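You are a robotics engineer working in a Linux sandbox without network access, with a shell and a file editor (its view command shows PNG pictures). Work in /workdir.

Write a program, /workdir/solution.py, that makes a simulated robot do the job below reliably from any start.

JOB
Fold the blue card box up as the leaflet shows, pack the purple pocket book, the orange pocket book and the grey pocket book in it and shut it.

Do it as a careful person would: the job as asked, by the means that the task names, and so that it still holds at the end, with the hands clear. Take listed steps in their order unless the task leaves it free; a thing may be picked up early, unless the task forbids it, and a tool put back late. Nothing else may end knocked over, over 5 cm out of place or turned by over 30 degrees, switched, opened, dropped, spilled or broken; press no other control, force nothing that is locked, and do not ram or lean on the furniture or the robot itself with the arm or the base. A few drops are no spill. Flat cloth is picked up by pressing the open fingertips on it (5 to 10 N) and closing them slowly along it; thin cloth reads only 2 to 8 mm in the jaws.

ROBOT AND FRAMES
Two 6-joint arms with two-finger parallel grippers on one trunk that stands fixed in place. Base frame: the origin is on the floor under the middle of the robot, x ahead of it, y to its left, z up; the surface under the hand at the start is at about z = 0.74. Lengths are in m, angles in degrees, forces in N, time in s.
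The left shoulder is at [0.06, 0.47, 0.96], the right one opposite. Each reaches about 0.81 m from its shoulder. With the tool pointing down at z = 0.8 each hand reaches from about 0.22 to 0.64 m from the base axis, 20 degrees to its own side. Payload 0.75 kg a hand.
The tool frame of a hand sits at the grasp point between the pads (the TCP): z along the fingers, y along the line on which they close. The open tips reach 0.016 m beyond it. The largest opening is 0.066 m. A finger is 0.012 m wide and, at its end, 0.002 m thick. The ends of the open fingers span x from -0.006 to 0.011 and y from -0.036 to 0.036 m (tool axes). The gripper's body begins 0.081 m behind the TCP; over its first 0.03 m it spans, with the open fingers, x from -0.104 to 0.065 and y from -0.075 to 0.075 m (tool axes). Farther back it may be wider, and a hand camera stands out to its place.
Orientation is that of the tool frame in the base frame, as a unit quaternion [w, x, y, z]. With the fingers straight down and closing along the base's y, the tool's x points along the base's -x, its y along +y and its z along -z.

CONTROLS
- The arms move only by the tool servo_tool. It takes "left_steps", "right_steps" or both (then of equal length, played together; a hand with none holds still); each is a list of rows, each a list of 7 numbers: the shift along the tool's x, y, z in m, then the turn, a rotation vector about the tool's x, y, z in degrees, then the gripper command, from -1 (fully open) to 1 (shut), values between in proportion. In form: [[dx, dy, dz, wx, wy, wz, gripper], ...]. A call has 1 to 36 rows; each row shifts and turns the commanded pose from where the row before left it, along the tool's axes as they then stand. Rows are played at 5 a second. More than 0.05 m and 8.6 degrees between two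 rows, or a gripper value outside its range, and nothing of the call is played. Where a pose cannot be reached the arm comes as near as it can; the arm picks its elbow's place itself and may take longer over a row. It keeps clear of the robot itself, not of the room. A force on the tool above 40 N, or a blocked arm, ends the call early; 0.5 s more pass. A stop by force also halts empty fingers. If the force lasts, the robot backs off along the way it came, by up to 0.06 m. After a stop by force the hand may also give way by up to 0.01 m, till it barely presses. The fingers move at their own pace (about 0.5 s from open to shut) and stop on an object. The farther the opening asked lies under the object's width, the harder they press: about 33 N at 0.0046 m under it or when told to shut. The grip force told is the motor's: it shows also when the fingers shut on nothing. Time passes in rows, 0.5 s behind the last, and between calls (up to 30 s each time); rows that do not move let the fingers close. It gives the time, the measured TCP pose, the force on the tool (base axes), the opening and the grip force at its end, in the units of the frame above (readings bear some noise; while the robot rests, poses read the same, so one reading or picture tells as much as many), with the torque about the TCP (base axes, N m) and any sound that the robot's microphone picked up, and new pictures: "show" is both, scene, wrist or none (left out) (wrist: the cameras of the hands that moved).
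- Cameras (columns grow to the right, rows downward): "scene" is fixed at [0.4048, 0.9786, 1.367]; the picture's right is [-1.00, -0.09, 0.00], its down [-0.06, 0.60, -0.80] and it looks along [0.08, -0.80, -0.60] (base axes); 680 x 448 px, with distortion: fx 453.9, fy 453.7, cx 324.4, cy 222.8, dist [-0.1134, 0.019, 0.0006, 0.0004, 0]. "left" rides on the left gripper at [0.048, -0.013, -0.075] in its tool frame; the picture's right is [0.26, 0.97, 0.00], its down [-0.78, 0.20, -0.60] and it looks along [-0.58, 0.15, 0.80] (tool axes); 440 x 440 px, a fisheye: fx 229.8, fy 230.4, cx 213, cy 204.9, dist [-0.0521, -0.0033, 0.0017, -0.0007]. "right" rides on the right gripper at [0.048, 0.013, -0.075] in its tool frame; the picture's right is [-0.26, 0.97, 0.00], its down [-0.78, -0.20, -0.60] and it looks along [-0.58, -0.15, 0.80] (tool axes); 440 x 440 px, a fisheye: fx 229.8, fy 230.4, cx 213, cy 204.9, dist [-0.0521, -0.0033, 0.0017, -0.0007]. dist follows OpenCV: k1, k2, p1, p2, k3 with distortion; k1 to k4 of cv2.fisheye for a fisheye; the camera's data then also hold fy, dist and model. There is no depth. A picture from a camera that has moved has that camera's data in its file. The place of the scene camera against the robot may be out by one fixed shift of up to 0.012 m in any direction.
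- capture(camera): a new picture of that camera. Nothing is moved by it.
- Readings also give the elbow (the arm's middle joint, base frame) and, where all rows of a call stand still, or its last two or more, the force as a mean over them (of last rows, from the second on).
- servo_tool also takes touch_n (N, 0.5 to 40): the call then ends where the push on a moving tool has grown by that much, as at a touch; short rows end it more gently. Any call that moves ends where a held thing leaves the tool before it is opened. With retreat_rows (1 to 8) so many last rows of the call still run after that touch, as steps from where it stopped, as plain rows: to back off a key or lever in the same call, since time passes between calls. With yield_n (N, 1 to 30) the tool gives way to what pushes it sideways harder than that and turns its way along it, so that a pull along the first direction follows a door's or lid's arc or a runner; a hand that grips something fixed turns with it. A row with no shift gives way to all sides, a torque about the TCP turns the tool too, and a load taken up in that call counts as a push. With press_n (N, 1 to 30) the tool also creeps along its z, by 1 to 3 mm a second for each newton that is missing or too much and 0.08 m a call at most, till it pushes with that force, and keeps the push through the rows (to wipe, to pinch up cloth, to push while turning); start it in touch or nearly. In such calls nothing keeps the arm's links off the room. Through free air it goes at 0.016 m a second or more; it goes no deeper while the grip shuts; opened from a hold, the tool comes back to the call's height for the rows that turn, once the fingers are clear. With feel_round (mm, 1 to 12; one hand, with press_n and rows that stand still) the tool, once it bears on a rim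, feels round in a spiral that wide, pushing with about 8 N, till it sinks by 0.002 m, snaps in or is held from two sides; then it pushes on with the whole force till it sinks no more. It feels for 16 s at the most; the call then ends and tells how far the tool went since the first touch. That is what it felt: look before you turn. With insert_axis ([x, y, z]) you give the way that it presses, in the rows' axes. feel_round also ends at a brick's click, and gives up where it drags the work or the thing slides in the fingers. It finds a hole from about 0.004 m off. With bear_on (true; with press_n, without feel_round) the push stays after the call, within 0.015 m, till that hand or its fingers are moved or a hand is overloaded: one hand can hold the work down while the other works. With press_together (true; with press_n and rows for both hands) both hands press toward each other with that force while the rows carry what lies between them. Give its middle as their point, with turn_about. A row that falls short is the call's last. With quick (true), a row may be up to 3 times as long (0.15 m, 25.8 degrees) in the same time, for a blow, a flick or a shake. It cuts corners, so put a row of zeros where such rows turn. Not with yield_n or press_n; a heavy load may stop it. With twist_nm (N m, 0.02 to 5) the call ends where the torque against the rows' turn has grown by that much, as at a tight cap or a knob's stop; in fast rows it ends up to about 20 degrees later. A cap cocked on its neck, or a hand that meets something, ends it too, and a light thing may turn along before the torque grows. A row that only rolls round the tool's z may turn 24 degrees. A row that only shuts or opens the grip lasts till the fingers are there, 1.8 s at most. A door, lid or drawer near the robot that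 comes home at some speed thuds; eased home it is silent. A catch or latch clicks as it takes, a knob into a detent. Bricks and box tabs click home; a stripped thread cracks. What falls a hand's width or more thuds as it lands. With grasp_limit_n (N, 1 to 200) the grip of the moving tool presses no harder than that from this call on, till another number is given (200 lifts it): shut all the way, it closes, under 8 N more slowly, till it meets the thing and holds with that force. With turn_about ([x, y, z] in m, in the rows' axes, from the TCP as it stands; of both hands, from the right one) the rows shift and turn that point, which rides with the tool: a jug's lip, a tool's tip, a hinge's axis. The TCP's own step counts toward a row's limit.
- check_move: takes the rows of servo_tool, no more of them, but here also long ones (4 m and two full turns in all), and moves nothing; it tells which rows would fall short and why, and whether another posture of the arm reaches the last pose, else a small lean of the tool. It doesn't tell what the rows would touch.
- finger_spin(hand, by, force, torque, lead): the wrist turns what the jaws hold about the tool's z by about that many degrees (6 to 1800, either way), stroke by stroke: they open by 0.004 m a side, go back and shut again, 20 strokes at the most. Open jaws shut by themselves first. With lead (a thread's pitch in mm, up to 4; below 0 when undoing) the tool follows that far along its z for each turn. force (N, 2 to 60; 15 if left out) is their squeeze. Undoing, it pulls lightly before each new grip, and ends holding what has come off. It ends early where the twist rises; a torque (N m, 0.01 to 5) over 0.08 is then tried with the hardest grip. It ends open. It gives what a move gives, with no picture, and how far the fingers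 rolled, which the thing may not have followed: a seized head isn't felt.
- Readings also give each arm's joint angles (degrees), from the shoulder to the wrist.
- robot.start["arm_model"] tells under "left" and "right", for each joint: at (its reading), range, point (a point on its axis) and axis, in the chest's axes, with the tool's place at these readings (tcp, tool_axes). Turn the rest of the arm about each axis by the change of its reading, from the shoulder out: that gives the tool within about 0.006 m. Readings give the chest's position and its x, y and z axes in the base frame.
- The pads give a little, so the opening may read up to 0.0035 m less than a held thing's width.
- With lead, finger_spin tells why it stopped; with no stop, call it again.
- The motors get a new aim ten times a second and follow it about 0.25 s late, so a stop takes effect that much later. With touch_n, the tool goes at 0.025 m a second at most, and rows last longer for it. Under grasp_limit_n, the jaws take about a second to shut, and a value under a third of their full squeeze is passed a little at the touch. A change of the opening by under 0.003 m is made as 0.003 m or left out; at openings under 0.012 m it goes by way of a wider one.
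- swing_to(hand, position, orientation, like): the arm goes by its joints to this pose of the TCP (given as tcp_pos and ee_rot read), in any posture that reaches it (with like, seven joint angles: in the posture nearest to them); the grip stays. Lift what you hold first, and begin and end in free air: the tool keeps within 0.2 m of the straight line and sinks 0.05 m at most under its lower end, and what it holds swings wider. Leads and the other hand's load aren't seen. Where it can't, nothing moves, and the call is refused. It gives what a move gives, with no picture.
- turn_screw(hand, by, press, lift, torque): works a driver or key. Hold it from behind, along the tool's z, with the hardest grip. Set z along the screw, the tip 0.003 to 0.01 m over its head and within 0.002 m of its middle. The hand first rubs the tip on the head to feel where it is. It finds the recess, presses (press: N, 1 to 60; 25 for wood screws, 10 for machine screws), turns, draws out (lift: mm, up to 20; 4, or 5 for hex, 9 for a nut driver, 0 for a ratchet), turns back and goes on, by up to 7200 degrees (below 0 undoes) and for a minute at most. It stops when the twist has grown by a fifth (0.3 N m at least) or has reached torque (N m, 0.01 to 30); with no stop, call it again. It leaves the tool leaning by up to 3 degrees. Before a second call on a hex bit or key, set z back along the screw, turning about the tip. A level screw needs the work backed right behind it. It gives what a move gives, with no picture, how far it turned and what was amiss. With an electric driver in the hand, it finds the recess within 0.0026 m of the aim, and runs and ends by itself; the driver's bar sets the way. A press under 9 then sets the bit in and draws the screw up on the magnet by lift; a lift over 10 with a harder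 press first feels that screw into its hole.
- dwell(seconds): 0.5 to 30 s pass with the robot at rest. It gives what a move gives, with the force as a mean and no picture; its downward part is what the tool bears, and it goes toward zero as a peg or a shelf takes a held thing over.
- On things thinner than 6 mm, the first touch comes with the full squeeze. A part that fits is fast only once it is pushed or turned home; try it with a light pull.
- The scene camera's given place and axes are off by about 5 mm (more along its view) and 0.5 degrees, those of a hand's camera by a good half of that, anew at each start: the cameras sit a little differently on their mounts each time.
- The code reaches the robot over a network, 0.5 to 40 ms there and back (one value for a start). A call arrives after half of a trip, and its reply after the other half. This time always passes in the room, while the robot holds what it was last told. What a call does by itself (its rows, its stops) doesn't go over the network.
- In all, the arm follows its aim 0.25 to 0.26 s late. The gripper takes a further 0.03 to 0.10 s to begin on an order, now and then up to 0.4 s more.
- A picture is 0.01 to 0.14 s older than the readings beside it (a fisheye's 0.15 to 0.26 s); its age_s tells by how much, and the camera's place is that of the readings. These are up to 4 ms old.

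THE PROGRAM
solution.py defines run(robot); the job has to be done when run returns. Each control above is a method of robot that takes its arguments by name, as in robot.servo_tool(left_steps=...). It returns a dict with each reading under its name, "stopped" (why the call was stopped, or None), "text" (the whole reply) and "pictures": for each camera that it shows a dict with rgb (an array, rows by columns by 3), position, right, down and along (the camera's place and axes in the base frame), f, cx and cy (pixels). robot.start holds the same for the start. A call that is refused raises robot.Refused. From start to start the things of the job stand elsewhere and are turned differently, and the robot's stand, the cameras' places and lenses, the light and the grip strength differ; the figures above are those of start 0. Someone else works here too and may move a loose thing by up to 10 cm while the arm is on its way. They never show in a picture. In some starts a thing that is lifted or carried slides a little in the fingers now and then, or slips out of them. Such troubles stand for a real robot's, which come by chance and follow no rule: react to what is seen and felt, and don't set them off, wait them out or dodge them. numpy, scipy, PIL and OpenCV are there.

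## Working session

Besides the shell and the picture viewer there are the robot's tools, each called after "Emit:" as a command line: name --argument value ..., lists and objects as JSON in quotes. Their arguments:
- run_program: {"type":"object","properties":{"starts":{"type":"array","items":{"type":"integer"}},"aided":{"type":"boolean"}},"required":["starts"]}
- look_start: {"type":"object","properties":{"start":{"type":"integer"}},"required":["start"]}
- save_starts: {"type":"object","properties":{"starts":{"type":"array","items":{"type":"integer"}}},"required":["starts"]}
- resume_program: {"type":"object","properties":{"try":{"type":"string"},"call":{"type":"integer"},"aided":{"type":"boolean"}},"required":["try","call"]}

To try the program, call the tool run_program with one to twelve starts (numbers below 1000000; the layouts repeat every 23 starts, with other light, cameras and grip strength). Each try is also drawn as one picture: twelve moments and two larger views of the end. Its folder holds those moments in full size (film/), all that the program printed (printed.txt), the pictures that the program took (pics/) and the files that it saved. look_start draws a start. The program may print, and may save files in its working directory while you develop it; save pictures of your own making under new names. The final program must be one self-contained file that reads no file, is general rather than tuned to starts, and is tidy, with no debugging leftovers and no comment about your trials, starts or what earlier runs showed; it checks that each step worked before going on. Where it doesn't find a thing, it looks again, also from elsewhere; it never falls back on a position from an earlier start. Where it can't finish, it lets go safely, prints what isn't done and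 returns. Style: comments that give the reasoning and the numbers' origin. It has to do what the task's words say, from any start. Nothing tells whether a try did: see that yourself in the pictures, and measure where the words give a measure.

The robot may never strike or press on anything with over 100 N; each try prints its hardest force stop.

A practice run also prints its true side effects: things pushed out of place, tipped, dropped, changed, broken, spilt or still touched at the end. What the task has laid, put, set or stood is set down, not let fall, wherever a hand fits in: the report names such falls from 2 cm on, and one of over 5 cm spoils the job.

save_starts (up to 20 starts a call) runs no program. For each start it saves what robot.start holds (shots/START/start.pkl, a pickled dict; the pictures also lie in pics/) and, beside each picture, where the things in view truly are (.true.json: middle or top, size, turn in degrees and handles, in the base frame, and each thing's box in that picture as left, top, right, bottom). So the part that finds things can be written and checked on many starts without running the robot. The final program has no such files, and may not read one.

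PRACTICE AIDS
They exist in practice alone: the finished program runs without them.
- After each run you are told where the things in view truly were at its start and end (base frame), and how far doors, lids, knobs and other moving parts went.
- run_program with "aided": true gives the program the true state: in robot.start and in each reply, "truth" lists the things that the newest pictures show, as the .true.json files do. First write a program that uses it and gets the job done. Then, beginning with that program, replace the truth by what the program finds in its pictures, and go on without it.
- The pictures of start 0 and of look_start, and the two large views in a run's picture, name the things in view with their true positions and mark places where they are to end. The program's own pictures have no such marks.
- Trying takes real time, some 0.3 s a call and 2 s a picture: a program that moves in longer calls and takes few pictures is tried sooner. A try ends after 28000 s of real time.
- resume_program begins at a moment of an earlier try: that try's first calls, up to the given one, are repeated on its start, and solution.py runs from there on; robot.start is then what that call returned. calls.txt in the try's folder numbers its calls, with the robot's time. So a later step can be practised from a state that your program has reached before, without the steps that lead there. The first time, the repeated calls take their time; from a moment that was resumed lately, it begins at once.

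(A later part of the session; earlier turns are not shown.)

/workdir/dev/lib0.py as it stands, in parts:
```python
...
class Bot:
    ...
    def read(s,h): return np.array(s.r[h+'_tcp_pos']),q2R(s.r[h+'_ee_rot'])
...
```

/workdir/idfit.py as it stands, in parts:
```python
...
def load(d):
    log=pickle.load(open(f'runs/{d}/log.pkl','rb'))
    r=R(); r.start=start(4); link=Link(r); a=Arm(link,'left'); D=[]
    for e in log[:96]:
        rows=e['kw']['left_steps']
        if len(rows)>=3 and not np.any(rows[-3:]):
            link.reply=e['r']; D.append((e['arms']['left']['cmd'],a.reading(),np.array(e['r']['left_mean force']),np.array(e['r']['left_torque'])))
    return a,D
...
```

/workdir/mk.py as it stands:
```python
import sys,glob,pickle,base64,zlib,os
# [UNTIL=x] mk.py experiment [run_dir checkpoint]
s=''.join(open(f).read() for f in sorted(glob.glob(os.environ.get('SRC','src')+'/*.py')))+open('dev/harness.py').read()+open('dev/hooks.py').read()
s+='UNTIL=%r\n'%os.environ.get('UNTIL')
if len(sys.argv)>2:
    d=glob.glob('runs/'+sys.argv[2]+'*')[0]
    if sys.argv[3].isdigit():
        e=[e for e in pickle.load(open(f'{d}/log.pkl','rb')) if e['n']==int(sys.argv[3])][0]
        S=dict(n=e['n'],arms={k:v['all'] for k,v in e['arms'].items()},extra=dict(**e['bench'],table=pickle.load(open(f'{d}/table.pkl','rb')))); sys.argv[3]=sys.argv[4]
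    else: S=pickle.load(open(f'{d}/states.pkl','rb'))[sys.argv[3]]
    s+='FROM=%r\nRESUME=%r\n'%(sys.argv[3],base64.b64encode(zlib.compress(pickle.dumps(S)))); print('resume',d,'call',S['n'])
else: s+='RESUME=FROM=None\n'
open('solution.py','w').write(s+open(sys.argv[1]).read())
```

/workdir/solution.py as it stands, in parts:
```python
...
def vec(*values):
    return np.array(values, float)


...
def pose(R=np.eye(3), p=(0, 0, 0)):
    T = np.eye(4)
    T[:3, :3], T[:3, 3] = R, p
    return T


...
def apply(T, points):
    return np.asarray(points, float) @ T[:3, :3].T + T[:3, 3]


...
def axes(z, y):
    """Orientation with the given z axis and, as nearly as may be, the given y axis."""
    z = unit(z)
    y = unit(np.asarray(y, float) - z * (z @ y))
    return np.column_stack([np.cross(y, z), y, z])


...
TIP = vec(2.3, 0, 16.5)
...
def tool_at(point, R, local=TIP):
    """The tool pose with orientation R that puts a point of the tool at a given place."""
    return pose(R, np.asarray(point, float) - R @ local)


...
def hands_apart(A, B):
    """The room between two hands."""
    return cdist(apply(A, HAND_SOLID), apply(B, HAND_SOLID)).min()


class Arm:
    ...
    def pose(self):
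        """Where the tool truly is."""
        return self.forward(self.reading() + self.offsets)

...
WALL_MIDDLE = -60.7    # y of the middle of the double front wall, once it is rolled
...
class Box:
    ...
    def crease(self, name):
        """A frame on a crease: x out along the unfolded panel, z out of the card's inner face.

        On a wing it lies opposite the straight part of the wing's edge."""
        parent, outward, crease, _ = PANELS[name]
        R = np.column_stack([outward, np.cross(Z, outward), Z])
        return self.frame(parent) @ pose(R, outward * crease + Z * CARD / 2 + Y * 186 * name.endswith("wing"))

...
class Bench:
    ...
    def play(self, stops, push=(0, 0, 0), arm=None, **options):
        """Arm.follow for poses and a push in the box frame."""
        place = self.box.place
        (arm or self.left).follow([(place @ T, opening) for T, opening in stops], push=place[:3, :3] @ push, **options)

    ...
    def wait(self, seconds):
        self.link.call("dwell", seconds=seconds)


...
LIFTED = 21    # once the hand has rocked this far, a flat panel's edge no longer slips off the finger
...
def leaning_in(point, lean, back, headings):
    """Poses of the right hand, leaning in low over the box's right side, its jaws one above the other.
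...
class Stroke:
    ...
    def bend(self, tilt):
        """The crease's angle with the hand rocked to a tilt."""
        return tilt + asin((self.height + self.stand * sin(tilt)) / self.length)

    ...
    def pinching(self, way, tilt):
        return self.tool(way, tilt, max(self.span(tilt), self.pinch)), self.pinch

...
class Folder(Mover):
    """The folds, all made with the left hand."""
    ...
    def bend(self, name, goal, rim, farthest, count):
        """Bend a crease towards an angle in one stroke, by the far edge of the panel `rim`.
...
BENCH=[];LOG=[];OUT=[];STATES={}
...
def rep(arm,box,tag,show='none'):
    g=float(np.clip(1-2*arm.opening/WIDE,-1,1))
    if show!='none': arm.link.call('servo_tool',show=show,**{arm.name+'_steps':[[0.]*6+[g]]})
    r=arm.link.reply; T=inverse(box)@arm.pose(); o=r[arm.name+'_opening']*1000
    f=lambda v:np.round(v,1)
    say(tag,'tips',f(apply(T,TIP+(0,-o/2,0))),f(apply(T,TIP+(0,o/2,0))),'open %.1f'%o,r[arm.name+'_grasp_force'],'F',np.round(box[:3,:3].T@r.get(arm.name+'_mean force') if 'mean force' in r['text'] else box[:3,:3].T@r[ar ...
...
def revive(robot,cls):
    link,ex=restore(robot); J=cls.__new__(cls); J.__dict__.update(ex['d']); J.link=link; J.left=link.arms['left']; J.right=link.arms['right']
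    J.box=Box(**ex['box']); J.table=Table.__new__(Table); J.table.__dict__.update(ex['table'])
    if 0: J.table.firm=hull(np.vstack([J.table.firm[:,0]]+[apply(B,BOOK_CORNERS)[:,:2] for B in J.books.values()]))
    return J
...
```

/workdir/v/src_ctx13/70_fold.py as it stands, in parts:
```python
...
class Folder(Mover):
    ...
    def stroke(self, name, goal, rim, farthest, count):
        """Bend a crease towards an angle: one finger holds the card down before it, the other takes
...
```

```bash
cd /workdir && python3 - <<'E'
import pickle
L=pickle.load(open('runs/117_start154/log.pkl','rb'))
for e in L:
    if 85<e['n']<166 and (e['n']%6==0 or e['n']>156): r=e['r']; print(e['n'],r.get('right_opening'),r.get('right_tcp_pos'),r.get('right_contact_force'))
E
cat src/65_move.py
```

```text
90 0.0 [0.4093, 0.0965, 0.8063] [-2.8, -2.0, 24.9]
96 0.0 [0.4092, 0.0965, 0.8062] [-3.4, -3.1, 23.9]
102 0.0 [0.4096, 0.0962, 0.8062] [-2.5, -3.4, 25.3]
108 0.0 [0.41, 0.096, 0.8067] [-0.7, -0.1, 0.5]
114 0.0 [0.4105, 0.0978, 0.8114] [-0.4, 0.0, 0.5]
120 0.0 [0.4089, 0.0996, 0.8127] [-0.1, 0.9, 5.0]
126 0.0 [0.4094, 0.0993, 0.8129] [-0.4, 0.8, 4.5]
132 0.0 [0.4102, 0.0986, 0.8126] [-0.2, 0.1, 3.1]
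138 0.0 [0.4104, 0.0987, 0.8127] [0.2, -0.1, 0.7]
144 0.0 [0.41, 0.0986, 0.8125] [0.3, 0.5, 0.2]
150 0.0 [0.4102, 0.0985, 0.8125] [-0.4, 1.7, 1.5]
156 0.0 [0.4102, 0.0985, 0.8125] [-0.2, -0.3, 0.7]
157 0.0 [0.4102, 0.0985, 0.8125] [-0.3, 0.5, 0.8]
158 0.0 [0.4102, 0.0985, 0.8125] [-0.4, 0.9, -0.2]
159 0.0 [0.4115, 0.0978, 0.8127] [0.0, 1.4, 1.6]
160 0.0 [0.409, 0.0994, 0.8128] [0.4, 1.3, 1.9]
161 0.0 [0.4012, 0.106, 0.8168] [-1.9, 3.4, 7.2]
162 0.0 [0.4136, 0.0976, 0.8157] [0.4, -0.3, 1.2]
163 0.0 [0.4212, 0.0905, 1.0132] [2.3, 1.2, -4.3]
164 0.0 [0.2671, -0.4768, 1.0398] [4.3, -0.4, -0.2]
165 0.0 [0.2668, -0.477, 1.0398] [4.3, -0.1, 0.5]
# ------------------------------------------------------------------ moving the books and the box

PIVOT = 75 * Y       # about this point the half-folded box turns in the least room
# Books are carried just over the 23 mm blocks on the table, and so cannot fall far if they slip.
# At that height they go round the box's side and in between its back ears.
CARRY_HEIGHT = 34
WAY_IN = np.array([(165, 120, 0), (0, 120, 0), (0, 4, 0)])


def low_points(poses):
    """The box's middle, and the points of a hand in some poses that are low enough to meet things on the table."""
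    points = np.vstack([np.zeros(3)] + [apply(T, HAND_POINTS) for T in poses])
    return points[points[:, 2] < 30]


class Mover(Bench):
    """Carrying the books, and sliding the box to where the arms can work on it."""

    def way_in(self, book, goal):
        """The places that a book passes on its way into the box."""
        x, y, _ = apply(inverse(self.box.place), book[:3, 3])
        passed = 0 if x > 110 and y < 120 else 1 if y > 110 else 2
        return [pose(goal[:3, :3], point) for point in apply(self.box.place, WAY_IN[passed:])]

    def plan_carry(self, arm, book, goal, boxed):
        """The least tilted hold across a book that serves all the way: (hold, places to pass), or None.

        A book may be laid either way round. Only a nearly upright hand fits between the box's walls."""
        def room(hold, way):
            places = [blend(book, way[0], u) for u in (0, 1 / 3, 2 / 3)] + way
            return min(arm.ease([way[-1] @ hold]), arm.ease(up(CARRY_HEIGHT) @ T @ hold for T in places))

        # A half turn is ruled out, since the wrist might take it the other way round than planned.
        ends = [end for end in (goal, goal @ pose(rot_z(180))) if apart(book, end)[1] < 172]
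        ways = [[*(self.way_in(book, end) if boxed else ()), end] for end in ends]
        tilts, sides = (range(-20, 21, 5), (-4, 0, 4)) if boxed else (range(-45, 46, 5), range(-12, 13, 3))
        for tilt, side in sorted(product(tilts, sides), key=lambda lean: abs(lean[0]) + 4 * abs(lean[1])):
            # Leaning sideways lowers one of the open fingertips, which has to stay off the table.
            height = max(6, 1.5 + WIDE / 2 * sin(abs(side)))
            holds = [tool_at(height * Z, rot_y(side) @ rot_x(tilt) @ axes(-Z, way * X)) for way in (1, -1)]
            holds = [hold for hold in holds if apply(hold, BODY)[:, 2].min() > 20 and arm.ease([book @ hold]) > 3]
            plans = list(product(holds, ways))
            rooms = [room(*plan) for plan in plans]
            if max(rooms, default=0) > 3:
                return plans[np.argmax(rooms)]
        return None

    def room_for(self, book, places):
        """Table.room for a book, among the other books and with the box at any of `places`."""
        things = [apply(other, BOOK_CORNERS) for other in self.books.values() if other is not book]
        things += [apply(place, np.vstack(self.box.corners())) for place in places]
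        return self.table.room(self.table.free, things)

    def bare_spots(self, book, places, near):
        """Where a book could lie on the table with the box at any of `places`, the nearest to `near` first."""
        room = self.room_for(book, places)
        spots = [on_table(*spot) for spot in product(range(260, 540, 20), range(-300, 241, 20), range(0, 180, 30))]
        spots.sort(key=lambda spot: np.linalg.norm(spot[:2, 3] - near))
        # The outline takes in the open fingers. Tight spots come last.
        outline = np.array([(x, y, 0) for x in (-36, 0, 36) for y in (-41, -14, 14, 41)])
        return (spot for least in (18, 8) for spot in spots if room(apply(spot, outline)) > least)

    def leaves_room(self, place, colour):
        """Whether the box at a place leaves a bare spot at which one arm can pass a book to the other."""
        room = self.room_for(self.books.get(colour), [place])
        # A book's corners lie 49 mm from its middle. The left hand has to stand upright there; the right one may lean.
        return any(room(spot[None]) > 66 for spot in filled(np.mgrid[280:500:10, -100:200:10])
                   if self.left.radius(spot) < UPRIGHT_REACH and self.right.radius(spot) < UPRIGHT_REACH + 70)

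    def plan_leg(self, book, goal, boxed):
        """The arm, hold and way of a book's next move: to its goal, or else to where the other arm takes over.

        None if there is no such move."""
        arms = (self.left, self.right)
        for arm in arms:
            plan = self.plan_carry(arm, book, goal, boxed)
            if plan:
                return (arm, *plan)
        first = [arm for arm in arms if self.plan_carry(arm, book, book, False)]
        second = [arm for arm in arms if self.plan_carry(arm, goal, goal, boxed)]
        for spot in self.bare_spots(book, [self.box.place], (380, 40)) if first else ():
            if any(self.plan_carry(arm, pose(p=12 * arm.sign * Y) @ spot, goal, boxed) for arm in second):
                for arm in first:
                    plan = self.plan_carry(arm, book, spot, False)
                    if plan:
                        return (arm, *plan)
        return None

    def draw_in(self, colour):
        """Press the fingertips on a book that is too far off to be gripped, and drag it towards the nearer shoulder."""
        book = self.whereabouts(colour)
        arm, room = self.use(self.nearer_arm(book[1, 3])), self.room_for(book, [self.box.place])
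        inward = unit((arm.shoulder - book[:3, 3]) * (1, 1, 0))
        pull = max((rot_z(turn) @ inward for turn in (0, 25, -25, 50, -50)),
                   key=lambda pull: min(room(apply(book, BOOK_CORNERS) + 30 * pull), 18))
        # This far from its middle, both fingertips are still on the cover, however it is turned.
        top, across, shift = apply(book, BOOK[2] * Z) + 12 * inward, np.cross(Z, inward), pose(p=30 * pull)
        presses = (tool_at(top, rot(across * lean) @ axes(-Z, way * across))
                   for lean in range(0, 61, 10) for way in (1, -1))
        T = next((T for T in presses
                  if arm.ease([up(30) @ T, T, shift @ T]) > 3 and apply(T, BODY)[:, 2].min() > TABLE + 40), None)
        if T is None or room(apply(shift @ book, BOOK_CORNERS)) < 0:
            raise Failed("a book lies out of reach")
        say("draw", arm.name, np.round(T[:3, 2], 2), np.round(pull, 2))
        arm.go(up(6) @ T, self.headroom(), 30)
        arm.move(up(6) @ T, 30, speed=20, within=1.5)
        arm.follow([(T, None)], speed=2)
        # The pads grip it twice as well as the table does.
        arm.follow([(T, None), (shift @ T, None)], push=3 * pull - 8 * Z, speed=5)
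        arm.rise(self.headroom())
        self.note(colour, shift @ book)

    def carry(self, arm, book, hold, way):
        """Carry a book past some places and set it down at the last. Returns where it now lies."""
        goal = way[-1]
        arm.go(up(20) @ book @ hold, self.headroom(), WIDE)
        arm.move(up(20) @ book @ hold, WIDE, speed=20, within=1.5)
        arm.follow([(book @ hold, None)], speed=6)
        arm.follow([(book @ hold, 0)], rest=5, grasp_limit_n=20)
        # Only if the box stands between the book and the first of these places is it lifted over the walls.
        rim = apply(self.box.place, self.box.rim())
        near = cdist(rim[:, :2], np.linspace(book[:2, 3], way[0][:2, 3], 30)).min(1) < (55 if len(way) != 2 else 0)
        height = max(CARRY_HEIGHT + 6, rim[near, 2].max(initial=0) - TABLE + 18)
        start, first = arm.raised(book @ hold, height), arm.raised(way[0] @ hold, height)
        say("carry", arm.name, "gap", round(arm.gap(), 1), "h", round(height), len(way), "tilt", np.round(np.degrees(np.arcsin(hold[:2, 2]))))
        onward = [(arm.raised(T @ hold, CARRY_HEIGHT + 6), None) for T in way for _ in range(2)]
        for move in (lambda: arm.follow([(start, None)], speed=10),
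                     lambda: arm.follow([(first, None)], speed=18, turn_speed=5.5),
                     lambda: arm.follow(onward, speed=12),
                     lambda: arm.move(up(8) @ goal @ hold, speed=10, within=1.5),
                     lambda: arm.follow([(up(-1) @ goal @ hold, None)], speed=3)):
            # The pads give, so a held book reads about a millimetre less than its width.
            if not 49 < arm.gap() < 57:
                raise Stopped("the book is not in the jaws")
            move()
        # The jaws open only just, since the fingers' backs may be wedged against the books beside it.
        with suppress(Stopped):
            arm.follow([(goal @ hold, arm.gap() + 3.5)], rest=2)
        arm.rise(self.headroom())
        return goal

    def bring(self, colour, place, boxed):
        """Get a book from wherever it lies to a place on the table or, if `boxed`, to one in the box frame."""
        arm, slipped = self.nearer_arm(self.whereabouts(colour)[1, 3] + 60), False
        for count in range(16):
            goal = self.box.place @ place if boxed else place
            book = self.inspect(arm, colour, self.whereabouts(colour))
            if book is None:
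                self.find_books([colour])
                arm = self.nearer_arm(self.whereabouts(colour)[1, 3])
                continue
            self.note(colour, book)
            book = self.whereabouts(colour)
            miss = np.abs(apply(inverse(goal) @ book, BOOK_CORNERS)).max(0) - BOOK / 2
            # A book that has merely dropped into its place is taken up again and set down.
            if (miss[:2] < (vec(6, 8) + max(0, count - 5) if boxed else 15)).all() and not (slipped and count < 9):
                return
            leg = self.plan_leg(book, goal, boxed)
            if not leg:
                self.attempt(self.draw_in, colour)
                continue
            seen_by, (arm, hold, way) = arm, leg
            # An arm takes a book only where its own camera has just seen it.
            if arm is not seen_by:
                continue
            slipped = self.attempt(self.carry, arm, book, hold, way) is None
            under_hand = on_table(*apply(arm.here(), TIP)[:2], yaw_of(arm.here() @ inverse(hold)))
            # The box may have been pushed aside meanwhile, and the book's place in it with it.
            if boxed and len(way) > 1:
                self.see()
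            self.note(colour, under_hand if slipped else way[-1])
        raise Failed("the %s book does not get to its place" % colour)

    def reach(self, left, options=(1, -1), right=lambda option: [], pressed=(), suits=lambda place: True):
        """Make sure that the arms can do a move, if need be by sliding the box on the table.

        `left(option)` and `right(option)` list the hands' poses in the box frame; the usual options
        are the two ways round of the jaws. `pressed` lists points that the table has to bear, and `suits`
        is a further test of the box's place. Returns the best option."""
        moves = [(option, left(option), right(option)) for option in options]
        moves = [(*move, low_points(move[1] + move[2])) for move in moves]
        bare = self.table.room(self.table.free | self.table.air)

        def room(place, move):
            # The right hand works at the box's right side, which has to face that arm, or the arms would cross.
            if move[2] and place[1, 0] > -0.6:
                return -100
            helper = self.right.ease(place @ up(-depth) @ T for T in move[2] for depth in (0, 15))
            if helper < 0 or bare(apply(place, move[3])) < 3:
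                return min(helper, -1)
            return min(helper, self.left.ease(place @ T for T in move[1]))

        def merit(move):
            # Of the options that are easy enough, the one with the least swing of the joints wins.
            ease = room(self.box.place, move)
            if ease < 8:
                return ease
            return min(ease, 25) + 10 - np.abs(self.left.joints(self.box.place @ move[1][0]) - self.left.aim).max() / 36

        def best_route(books, slack):
            # A few steps more are worth it for a place that leaves the arms more room.
            best, most, longest = None, 4, np.inf
            for route in self.routes(self.margins(books, slack)):
                if len(route) > longest or most > 12:
                    break
                ease = max(room(route[-1], move) for move in moves) if self.borne(route[-1], pressed) > 8 else 0
                if ease > most and suits(route[-1]):
                    best, most, longest = route, ease, min(longest, len(route) + 3)
            return best

        for _ in range(10):
            move = max(moves, key=merit)
            if merit(move) > 2.5 and self.borne(self.box.place, pressed) > 0 and suits(self.box.place):
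                if not self.meets_book(move[3]):
                    return move[0]
                self.make_way([self.box.place], [apply(self.box.place, move[3])])
                continue
            # If there is no other way, books are moved, and then the box may brush what it should keep clear of.
            for slack, books in ((slack, books) for slack in (0, 20) for books in (self.books, {})):
                route = best_route(books, slack)
                if route:
                    break
            else:
                break
            if books is self.books:
                self.attempt(self.slide, route, slack)
            else:
                self.make_way(route, [apply(place, np.vstack(self.box.corners())) for place in route])
            self.see()
        raise Failed("the box cannot be brought within reach")

    def meets_book(self, points):
        """Whether any of some points in the box frame is beside a book on the table, or just over it."""
        offsets = [np.abs(apply(inverse(book) @ self.box.place, points)) for book in self.books.values()]
        return any((offset < BOOK / 2 + (4, 4, 22)).all(1).any() for offset in offsets)

    def keep_off(self):
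        """Each stroke drags the box by a centimetre or so. If it has crept up to something, slide it back."""
        margins = self.margins(self.books, 0)
        # Things other than the books are blurred in the map, so the box may reach 10 mm into their patches.
        if self.meets_book(self.box.rim()) or margins(self.box.place)[2:].min() < -22:
            routes = (route for route in islice(self.routes(margins), 150) if margins(route[-1])[2:].min() > 0)
            for route in islice(routes, 1):
                with suppress(Failed):
                    self.attempt(self.slide, route)
                self.see()

    def make_way(self, route, shapes):
        """Lay the book that reaches farthest into some shapes aside, clear of the box's route."""
        colour = max(self.books, key=lambda colour: max(inside(hull(shape), p) for shape in shapes
                                                        for p in apply(self.books[colour], BOOK_CORNERS)))
        spot = next(self.bare_spots(self.books[colour], route, (330, -90)), None)
        if spot is None:
            raise Failed("there is no room on the table")
        self.bring(colour, spot, False)

    def borne(self, place, pressed=()):
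        """How far the box at a place is from tipping off the table, also when it is pressed at some points."""
        # The open box's weight centres about 30 mm behind the middle of its base. Shutting the lid
        # shifts it by as much, and any one move may drag the box by up to 25 mm more.
        spots = [(30 * Y, 55)] + [(point, 0) for point in pressed]
        return min(inside(self.table.top, apply(place, point)) - margin for point, margin in spots)

    def margins(self, books, slack):
        """A function that tells how far the box at a place is clear of the robot's stand, of tipping
        off the table, and then of each thing on it."""
        rim, table = self.box.rim(), self.table
        rooms = table.rooms(table.free | table.air, [apply(book, BOOK_CORNERS) for book in books.values()])

        def margins_at(place):
            points = apply(place, rim)
            return vec(points[:, 0].min() - STAND_FRONT + 10, self.borne(place) - 5, *(rooms(points) - 12 + slack))
        return margins_at

    def routes(self, margins):
        """All ways along which the box can be slid and turned in small steps, the shortest first."""
        start, first = self.box.place, margins(self.box.place)
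        queue, seen = deque([((0, 0, 0), [start], first)]), {(0, 0, 0)}
        # Pressed on, the flat blank slides but does not turn; that takes a wall to hold it by.
        steps = np.eye(3, dtype=int)[:3 if any(self.box.angles[side] > 70 for side in SIDES) else 2]
        while queue:
            (x, y, turn), route, before = queue.popleft()
            yield route
            for cell in [(x + a, y + b, (turn + c) % 48) for a, b, c in (*steps, *-steps)]:
                if cell not in seen:
                    seen.add(cell)
                    place = pose(p=15 * vec(*cell[:2], 0)) @ start @ about(PIVOT, rot_z(7.5 * cell[2]))
                    after = margins(place)
                    # Where the box already lies too close to something, it must hardly get closer.
                    if (after >= np.where(before < 0, first - 3.5, 0)).all():
                        queue.append((cell, route + [place], after))

    def slide(self, route, slack=0, sides=SIDES):
        """Slide the box as far along a route as one sweep takes it: by a standing wall, or else by its base."""
        if self.box.lid_angle() > 120:
            raise Failed("the box is out of reach, and its lid covers the walls")
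        arm, start, margins = self.use(self.left), self.box.place, self.margins(self.books, slack)
        # A loose side stays where it is left, so it is held leaning a little inwards.
        walls = [pose(rot_z(90), WALL_MIDDLE * Y)] * self.locked
        walls += [self.box.crease(side) @ pose(rot_y(0 if self.locked else -5))
                  for side in sides if self.box.angles[side] > 70]
        holds = [wall @ tool_at(22 * Z, rot_x(tilt) @ axes(-Z, way * X))
                 for tilt in (0, -25, 25) for wall in walls for way in (1, -1)]
        gripped = bool(holds)
        holds = holds or [tool_at((0, y, CARD - 0.2), rot_z(spin) @ DOWN) for y in (45, 80) for spin in (0, 180)]
        pivot = pose(p=PIVOT)
        sweeps = [[blend(start @ pivot, goal @ pivot, u) @ inverse(pivot) for u in np.linspace(0, 1, 13)]
                  for goal in route[:0:-1] if apart(start, goal)[1] < 130]
        # A sweep over more than one step cuts the route's corners, so it is checked anew.
        least = np.minimum(margins(start), 0) - 4
        clear = (sweep for sweep in sweeps if sweep is sweeps[-1] or all((margins(T) > least).all() for T in sweep))
        plans = ((sweep, hold) for sweep in clear for hold in holds
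                 if arm.ease(place @ hold for place in (up(70) @ start, *sweep, up(70) @ sweep[-1])) > 0)
        sweep, hold = next(plans, (None, None))
        if sweep is None:
            raise Failed("the box is out of reach")
        say("slide", sweep[-1][:2, 3], round(yaw_of(sweep[-1])))
        stops, end = [(place @ hold, None) for place in sweep], sweep[-1] @ hold
        if gripped:
            self.approach(up(38) @ hold, 30)
            self.play([(hold, None)], speed=10)
            self.play([(hold, 0)], rest=2, grasp_limit_n=200)
            arm.follow(stops, speed=10, turn_speed=3)
            arm.follow([(end, 24)], rest=1)
        else:
            self.approach(up(4) @ hold, WIDE)
            self.play([(hold, None)], speed=2)
            # The pads grip the card twice as well as the table does, which resists with about 4 N.
            drag = 4 * unit((end - start @ hold)[:3, 3] + 1e-6)
            arm.follow(stops, push=drag - 10 * Z, speed=8, turn_speed=3)
        arm.follow([(end, None), (up(70) @ end, None)])
        self.box.place = sweep[-1]
```

```bash
cd /workdir && cat > dev/f4.py <<'E'
def main(robot):
    J=revive(robot,Packer); BENCH.append(J)
    def rock(self, stroke, way, squeeze):
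        press = -21 * Z - 3 * stroke.crease[:3, 0]
        self.play([stroke.pinching(way, tilt) for tilt in np.linspace(LIFTED, stroke.top, ROWS)], press, grasp_limit_n=SQ)
        self.rep("top", stroke.crease); self.wait(3); self.rep("top", stroke.crease)
    Folder.rock=rock
    J.bend("wall top",143,"inner wall",36,0); J.rep("end")
    print('\n'.join(re.sub(r'LS=.*RBE=\S*|\| box.*','',l) for l in OUT))
E
python3 mk.py dev/f4.py 113 ears; echo "SQ,ROWS=9,16" >> solution.py
```

```text
resume runs/113_start154 call 360
```

Emit:
resume_program --try "113_start154" --call 360 --aided true

```text
start 154: the program ran to its end; ended at 677 s after 22 calls; force stops 0; side effects: none; picture: runs/118_start154/film.png
truly, at the start (base frame, m): blue card box middle [0.428, 0.298, 0.741], turned -71.0 degrees; purple pocket book middle [0.341, 0.031, 0.748], turned 13.0 degrees; blue card box inside top [0.43, 0.299, 0.743], turned -71.0 degrees; orange pocket book middle [0.505, 0.063, 0.748], turned -110.0 degrees; grey pocket book middle [0.333, -0.239, 0.748], turned -87.0 degrees; letter i block middle [0.279, -0.06, 0.752], turned -82.0 degrees; blue card box right front ear middle [0.384, 0.146, 0.741], turned to -0.0 degrees (shut 90.0, open 0.0); blue card box right side middle [0.47, 0.174, 0.741], turned to 0.0 degrees (shut 90.0, open 0.0); blue card box left side middle [0.386, 0.422, 0.741], turned to 0.0 degrees (shut 90.0, open 0.0); blue card box left back ear middle [0.47, 0.45, 0.741], turned to 0.0 degrees (shut 90.0, open 0.0); letter r block middle [0.517, -0.214, 0.752], turned -90.0 degrees; blue card box back wall middle [0.512, 0.326, 0.741], turned to -0.0 degrees (shut 90.0, open 0.0); blue card box left front ear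 middle [0.301, 0.393, 0.741], turned to -0.0 degrees (shut 90.0, open 0.0); blue card box left lid wing middle [0.555, 0.467, 0.741], turned to 0.0 degrees (shut 90.0, open 0.0); blue card box inner wall middle [0.293, 0.253, 0.741], turned to -0.0 degrees (shut 90.0, open 0.0); blue card box wall top middle [0.318, 0.262, 0.741], turned to -0.0 degrees (shut 90.0, open 0.0)
truly, at the end (base frame, m): blue card box middle [0.426, 0.304, 0.742], turned -59.0 degrees; purple pocket book middle [0.341, 0.031, 0.748], turned 13.0 degrees; blue card box inside top [0.427, 0.305, 0.743], turned -59.0 degrees; orange pocket book middle [0.348, -0.097, 0.748], turned 151.0 degrees; grey pocket book middle [0.333, -0.239, 0.748], turned -87.0 degrees; blue card box inner wall middle [0.305, 0.232, 0.752], turned to -1.2 degrees (shut 90.0, open 0.0); blue card box wall top middle [0.326, 0.245, 0.743], turned to 20.9 degrees (shut 90.0, open 0.0); blue card box front wall middle [0.35, 0.259, 0.742], turned to 0.0 degrees (shut 90.0, open 0.0); blue card box right front ear middle [0.412, 0.207, 0.765], turned to 88.2 degrees (shut 90.0, open 0.0); blue card box left front ear middle [0.334, 0.338, 0.765], turned to 87.9 degrees (shut 90.0, open 0.0); blue card box right side middle [0.48, 0.213, 0.766], turned to 91.9 degrees (shut 90.0, open 0.0); blue card box left side middle [0.372, 0.395, 0.766], turned to 91.9 degrees (shut 90.0, open 0.0); blue card box right back ear middle [0.519, 0.268, 0.765], turned to 88.7 degrees (shut 90.0, open 0.0); blue card box left back ear middle [0.439, 0.403, 0.765], turned to 87.2 degrees (shut 90.0, open 0.0); blue card box back wall middle [0.502, 0.349, 0.742], turned to -0.0 degrees (shut 90.0, open 0.0); letter i block middle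 [0.279, -0.06, 0.752], turned -82.0 degrees
truly, parts that move: blue card box right front ear turns from 90 (shut) to 0 (open) degrees: -0 at the start, -72.6 to 151.5 on the way, 88.2 at the end; blue card box right side turns from 90 (shut) to 0 (open) degrees: 0 at the start, 0 to 159 on the way, 91.9 at the end; blue card box left side turns from 90 (shut) to 0 (open) degrees: 0 at the start, 0 to 157.8 on the way, 91.9 at the end; blue card box left back ear turns from 90 (shut) to 0 (open) degrees: 0 at the start, -68.5 to 150.2 on the way, 87.2 at the end; blue card box back wall turns from 90 (shut) to 0 (open) degrees: -0 at the start, -0.7 to 1.5 on the way, -0 at the end; blue card box left front ear turns from 90 (shut) to 0 (open) degrees: -0 at the start, -68.6 to 150.7 on the way, 87.9 at the end; blue card box left lid wing turns from 90 (shut) to 0 (open) degrees: 0 at the start, 0 to 0.3 on the way, 0.3 at the end; blue card box inner wall turns from 90 (shut) to 0 (open) degrees: -0 at the start, -1.2 to 14.9 on the way, -1.2 at the end
#369 over -0.1
#369 met 1.6 tips [53.2  0.4 -0. ] [-12.3   0.1   5.7] open 65.8 0.3 F [ 2. -4.  2.]  
#377 wall top -1.7 o=65.3 O=63.4 tips [46.5  0.2 24.3] [-12.7   0.7   2.2] open 63.1 6.6 F [ 11. -10.  30.]  WT=15.3 IW=14.7 
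#378 top tips [28.6 -0.  44.2] [-12.9   0.5   3.2] open 58.3 6.3 F [ 9. -9. 28.]  WT=44.6 IW=14.9 
#379 top tips [28.5 -0.  44.2] [-12.7   0.5   3.2] open 58.1 9.0 F [ 9. -9. 27.]  WT=44.6 IW=14.9 
#382 end tips [   2.3 -157.2   71.4] [  2.2 -91.2  71.9] open 66.0 0.1 F [ 0.  0. -4.]  WT=20.9 IW=-1.2
```

```bash
cd /workdir && sed -i 's/^SQ,ROWS=.*/SQ,ROWS=12,16/' solution.py
```

```text
(no output)
```

Emit:
resume_program --try "113_start154" --call 360 --aided true

```text
start 154: the program ran to its end; ended at 679 s after 24 calls; force stops 0; side effects: none; picture: runs/119_start154/film.png
truly, at the start (base frame, m): blue card box middle [0.428, 0.298, 0.741], turned -71.0 degrees; purple pocket book middle [0.341, 0.031, 0.748], turned 13.0 degrees; blue card box inside top [0.43, 0.299, 0.743], turned -71.0 degrees; orange pocket book middle [0.505, 0.063, 0.748], turned -110.0 degrees; grey pocket book middle [0.333, -0.239, 0.748], turned -87.0 degrees; letter i block middle [0.279, -0.06, 0.752], turned -82.0 degrees; blue card box right front ear middle [0.384, 0.146, 0.741], turned to -0.0 degrees (shut 90.0, open 0.0); blue card box right side middle [0.47, 0.174, 0.741], turned to 0.0 degrees (shut 90.0, open 0.0); blue card box left side middle [0.386, 0.422, 0.741], turned to 0.0 degrees (shut 90.0, open 0.0); blue card box left back ear middle [0.47, 0.45, 0.741], turned to 0.0 degrees (shut 90.0, open 0.0); letter r block middle [0.517, -0.214, 0.752], turned -90.0 degrees; blue card box back wall middle [0.512, 0.326, 0.741], turned to -0.0 degrees (shut 90.0, open 0.0); blue card box left front ear middle [0.301, 0.393, 0.741], turned to -0.0 degrees (shut 90.0, open 0.0); blue card box left lid wing middle [0.555, 0.467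, 0.741], turned to 0.0 degrees (shut 90.0, open 0.0); blue card box inner wall middle [0.293, 0.253, 0.741], turned to -0.0 degrees (shut 90.0, open 0.0); blue card box wall top middle [0.318, 0.262, 0.741], turned to -0.0 degrees (shut 90.0, open 0.0)
truly, at the end (base frame, m): blue card box middle [0.435, 0.311, 0.742], turned -59.0 degrees; purple pocket book middle [0.341, 0.031, 0.748], turned 13.0 degrees; blue card box inside top [0.437, 0.312, 0.743], turned -59.0 degrees; orange pocket book middle [0.348, -0.097, 0.748], turned 151.0 degrees; grey pocket book middle [0.333, -0.239, 0.748], turned -87.0 degrees; blue card box inner wall middle [0.315, 0.238, 0.751], turned to 14.2 degrees (shut 90.0, open 0.0); blue card box wall top middle [0.336, 0.251, 0.742], turned to 6.8 degrees (shut 90.0, open 0.0); blue card box front wall middle [0.36, 0.265, 0.742], turned to -0.0 degrees (shut 90.0, open 0.0); blue card box right front ear middle [0.422, 0.213, 0.765], turned to 88.1 degrees (shut 90.0, open 0.0); blue card box left front ear middle [0.343, 0.344, 0.765], turned to 87.8 degrees (shut 90.0, open 0.0); blue card box right side middle [0.49, 0.22, 0.766], turned to 91.9 degrees (shut 90.0, open 0.0); blue card box left side middle [0.381, 0.401, 0.766], turned to 91.9 degrees (shut 90.0, open 0.0); blue card box right back ear middle [0.529, 0.275, 0.765], turned to 88.4 degrees (shut 90.0, open 0.0); blue card box left back ear middle [0.448, 0.41, 0.765], turned to 86.9 degrees (shut 90.0, open 0.0); blue card box back wall middle [0.511, 0.356, 0.742], turned to -0.0 degrees (shut 90.0, open 0.0); letter i block middle [0.279, -0.06, 0.752], turned -82.0 degrees
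truly, parts that move: blue card box right front ear turns from 90 (shut) to 0 (open) degrees: -0 at the start, -0 to 88.2 on the way, 88.1 at the end; blue card box right side turns from 90 (shut) to 0 (open) degrees: 0 at the start, 0 to 91.9 on the way, 91.9 at the end; blue card box left side turns from 90 (shut) to 0 (open) degrees: 0 at the start, 0 to 91.9 on the way, 91.9 at the end; blue card box left back ear turns from 90 (shut) to 0 (open) degrees: 0 at the start, 0 to 87.2 on the way, 86.9 at the end; blue card box back wall turns from 90 (shut) to 0 (open) degrees: -0 at the start, -0.1 to -0 on the way, -0 at the end; blue card box left front ear turns from 90 (shut) to 0 (open) degrees: -0 at the start, -0 to 88.1 on the way, 87.8 at the end; blue card box left lid wing turns from 90 (shut) to 0 (open) degrees: 0 at the start, 0 to 0 on the way, 0 at the end; blue card box inner wall turns from 90 (shut) to 0 (open) degrees: -0 at the start, -0 to 38.9 on the way, 14.2 at the end
#370 over 0.0
#370 met 1.3 tips [53.2 -0.1 -0.2] [-12.4  -0.4   5.5] open 65.8 0.2 F [ 0. -4.  3.]  
#378 wall top -1.7 o=65.3 O=63.4 tips [46.7 -0.1 24.3] [-12.5   0.1   2.5] open 63.1 6.9 F [ 11. -10.  30.]  WT=15.3 IW=14.7 
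#379 top tips [30.6 -0.3 41.3] [-7.3  0.6  3.5] open 53.5 9.8 F [12. -8. 24.]  WT=20.1 IW=38.9 
#380 top tips [27.2  0.2 36.1] [-6.4  0.6  2.9] open 47.2 0.1 F [ 8. -4. 17.]  WT=6.8 IW=14.2 
#384 end tips [  -0.3 -156.8   71.9] [ -0.3 -90.9  72.5] open 65.9 0.1 F [-1. -0. -6.]  WT=6.8 IW=14.2
```

```bash
cd /workdir && cat > t1.py <<'E'
exec(open('L.py').read())
for way in (1,-1):
    T=tool_at((35,WALL_MIDDLE,18),axes(-Z,way*Y))
    print(way,[round(hands_apart(T,pose(p=vec(0,-84,6))@h)) for h in leaning_in((106.5,25,49.6),56,14,(-25,-8,10,30,50))])
print([apply(h,TIP).round(1) for h in leaning_in((106.5,25,49.6),56,14,(-25,-8,10,30,50))])
E
python3 t1.py; sed -i 's/^SQ,ROWS=.*/SQ,ROWS=5,16/' solution.py
```

```text
1 [4, 4, 5, 5, 5]
-1 [13, 19, 18, 11, 6]
[array([92. , 31.8, 48.3]), array([90.6, 27.2, 48.3]), array([90.7, 22.2, 48.3]), array([92.6, 17. , 48.3]), array([96.2, 12.7, 48.3])]
```

Emit:
resume_program --try "113_start154" --call 360 --aided true

```text
start 154: the program ran to its end; ended at 678 s after 22 calls; force stops 0; side effects: none; picture: runs/120_start154/film.png
truly, at the start (base frame, m): blue card box middle [0.428, 0.298, 0.741], turned -71.0 degrees; purple pocket book middle [0.341, 0.031, 0.748], turned 13.0 degrees; blue card box inside top [0.43, 0.299, 0.743], turned -71.0 degrees; orange pocket book middle [0.505, 0.063, 0.748], turned -110.0 degrees; grey pocket book middle [0.333, -0.239, 0.748], turned -87.0 degrees; letter i block middle [0.279, -0.06, 0.752], turned -82.0 degrees; blue card box right front ear middle [0.384, 0.146, 0.741], turned to -0.0 degrees (shut 90.0, open 0.0); blue card box right side middle [0.47, 0.174, 0.741], turned to 0.0 degrees (shut 90.0, open 0.0); blue card box left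 side middle [0.386, 0.422, 0.741], turned to 0.0 degrees (shut 90.0, open 0.0); blue card box left back ear middle [0.47, 0.45, 0.741], turned to 0.0 degrees (shut 90.0, open 0.0); letter r block middle [0.517, -0.214, 0.752], turned -90.0 degrees; blue card box back wall middle [0.512, 0.326, 0.741], turned to -0.0 degrees (shut 90.0, open 0.0); blue card box left front ear middle [0.301, 0.393, 0.741], turned to -0.0 degrees (shut 90.0, open 0.0); blue card box left lid wing middle [0.555, 0.467, 0.741], turned to 0.0 degrees (shut 90.0, open 0.0); blue card box inner wall middle [0.293, 0.253, 0.741], turned to -0.0 degrees (shut 90.0, open 0.0); blue card box wall top middle [0.318, 0.262, 0.741], turned to -0.0 degrees (shut 90.0, open 0.0)
truly, at the end (base frame, m): blue card box middle [0.426, 0.304, 0.742], turned -59.0 degrees; purple pocket book middle [0.341, 0.031, 0.748], turned 13.0 degrees; blue card box inside top [0.428, 0.305, 0.743], turned -59.0 degrees; orange pocket book middle [0.348, -0.097, 0.748], turned 151.0 degrees; grey pocket book middle [0.333, -0.239, 0.748], turned -87.0 degrees; blue card box inner wall middle [0.305, 0.232, 0.749], turned to -1.2 degrees (shut 90.0, open 0.0); blue card box wall top middle [0.327, 0.245, 0.742], turned to 16.1 degrees (shut 90.0, open 0.0); blue card box front wall middle [0.35, 0.259, 0.741], turned to -0.0 degrees (shut 90.0, open 0.0); blue card box right front ear middle [0.412, 0.207, 0.765], turned to 88.2 degrees (shut 90.0, open 0.0); blue card box left front ear middle [0.334, 0.338, 0.765], turned to 87.8 degrees (shut 90.0, open 0.0); blue card box right side middle [0.48, 0.214, 0.766], turned to 91.9 degrees (shut 90.0, open 0.0); blue card box left side middle [0.372, 0.395, 0.766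], turned to 91.9 degrees (shut 90.0, open 0.0); blue card box right back ear middle [0.519, 0.268, 0.765], turned to 88.6 degrees (shut 90.0, open 0.0); blue card box left back ear middle [0.439, 0.404, 0.765], turned to 87.1 degrees (shut 90.0, open 0.0); blue card box back wall middle [0.502, 0.35, 0.742], turned to 0.0 degrees (shut 90.0, open 0.0); letter i block middle [0.279, -0.06, 0.752], turned -82.0 degrees
truly, parts that move: blue card box right front ear turns from 90 (shut) to 0 (open) degrees: -0 at the start, -0 to 88.2 on the way, 88.2 at the end; blue card box right side turns from 90 (shut) to 0 (open) degrees: 0 at the start, 0 to 91.9 on the way, 91.9 at the end; blue card box left side turns from 90 (shut) to 0 (open) degrees: 0 at the start, 0 to 91.9 on the way, 91.9 at the end; blue card box left back ear turns from 90 (shut) to 0 (open) degrees: 0 at the start, 0 to 87.2 on the way, 87.1 at the end; blue card box back wall turns from 90 (shut) to 0 (open) degrees: -0 at the start, -0.1 to -0 on the way, 0 at the end; blue card box left front ear turns from 90 (shut) to 0 (open) degrees: -0 at the start, -0 to 88.1 on the way, 87.8 at the end; blue card box left lid wing turns from 90 (shut) to 0 (open) degrees: 0 at the start, 0 to 0 on the way, 0 at the end; blue card box inner wall turns from 90 (shut) to 0 (open) degrees: -0 at the start, -1.2 to 14.6 on the way, -1.2 at the end
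#369 over 0.1
#369 met 1.4 tips [53.2  1.7  0. ] [-12.3   1.1   5.9] open 65.8 0.2 F [ 2. -4.  2.]  
#377 wall top -1.7 o=65.3 O=63.4 tips [46.8  1.1 24.1] [-12.4   1.2   2.3] open 63.1 6.9 F [11. -9. 28.]  WT=14.9 IW=14.6 
#378 top tips [22.5  0.9 37.7] [-11.8   1.    3.9] open 48.2 0.0 F [ 1. -1.  0.]  FW=-1 WT=16.1 IW=-1.2 
#379 top tips [22.3  0.7 37.5] [-11.9   0.8   3.9] open 48.0 0.1 F [0. 0. 0.]  FW=-2.1 WT=16.1 IW=-1.2 
#382 end tips [   0.6 -156.6   73.1] [  0.6 -91.   73.6] open 65.6 0.1 F [-0. -0. -5.]  WT=16.1 IW=-1.2
```

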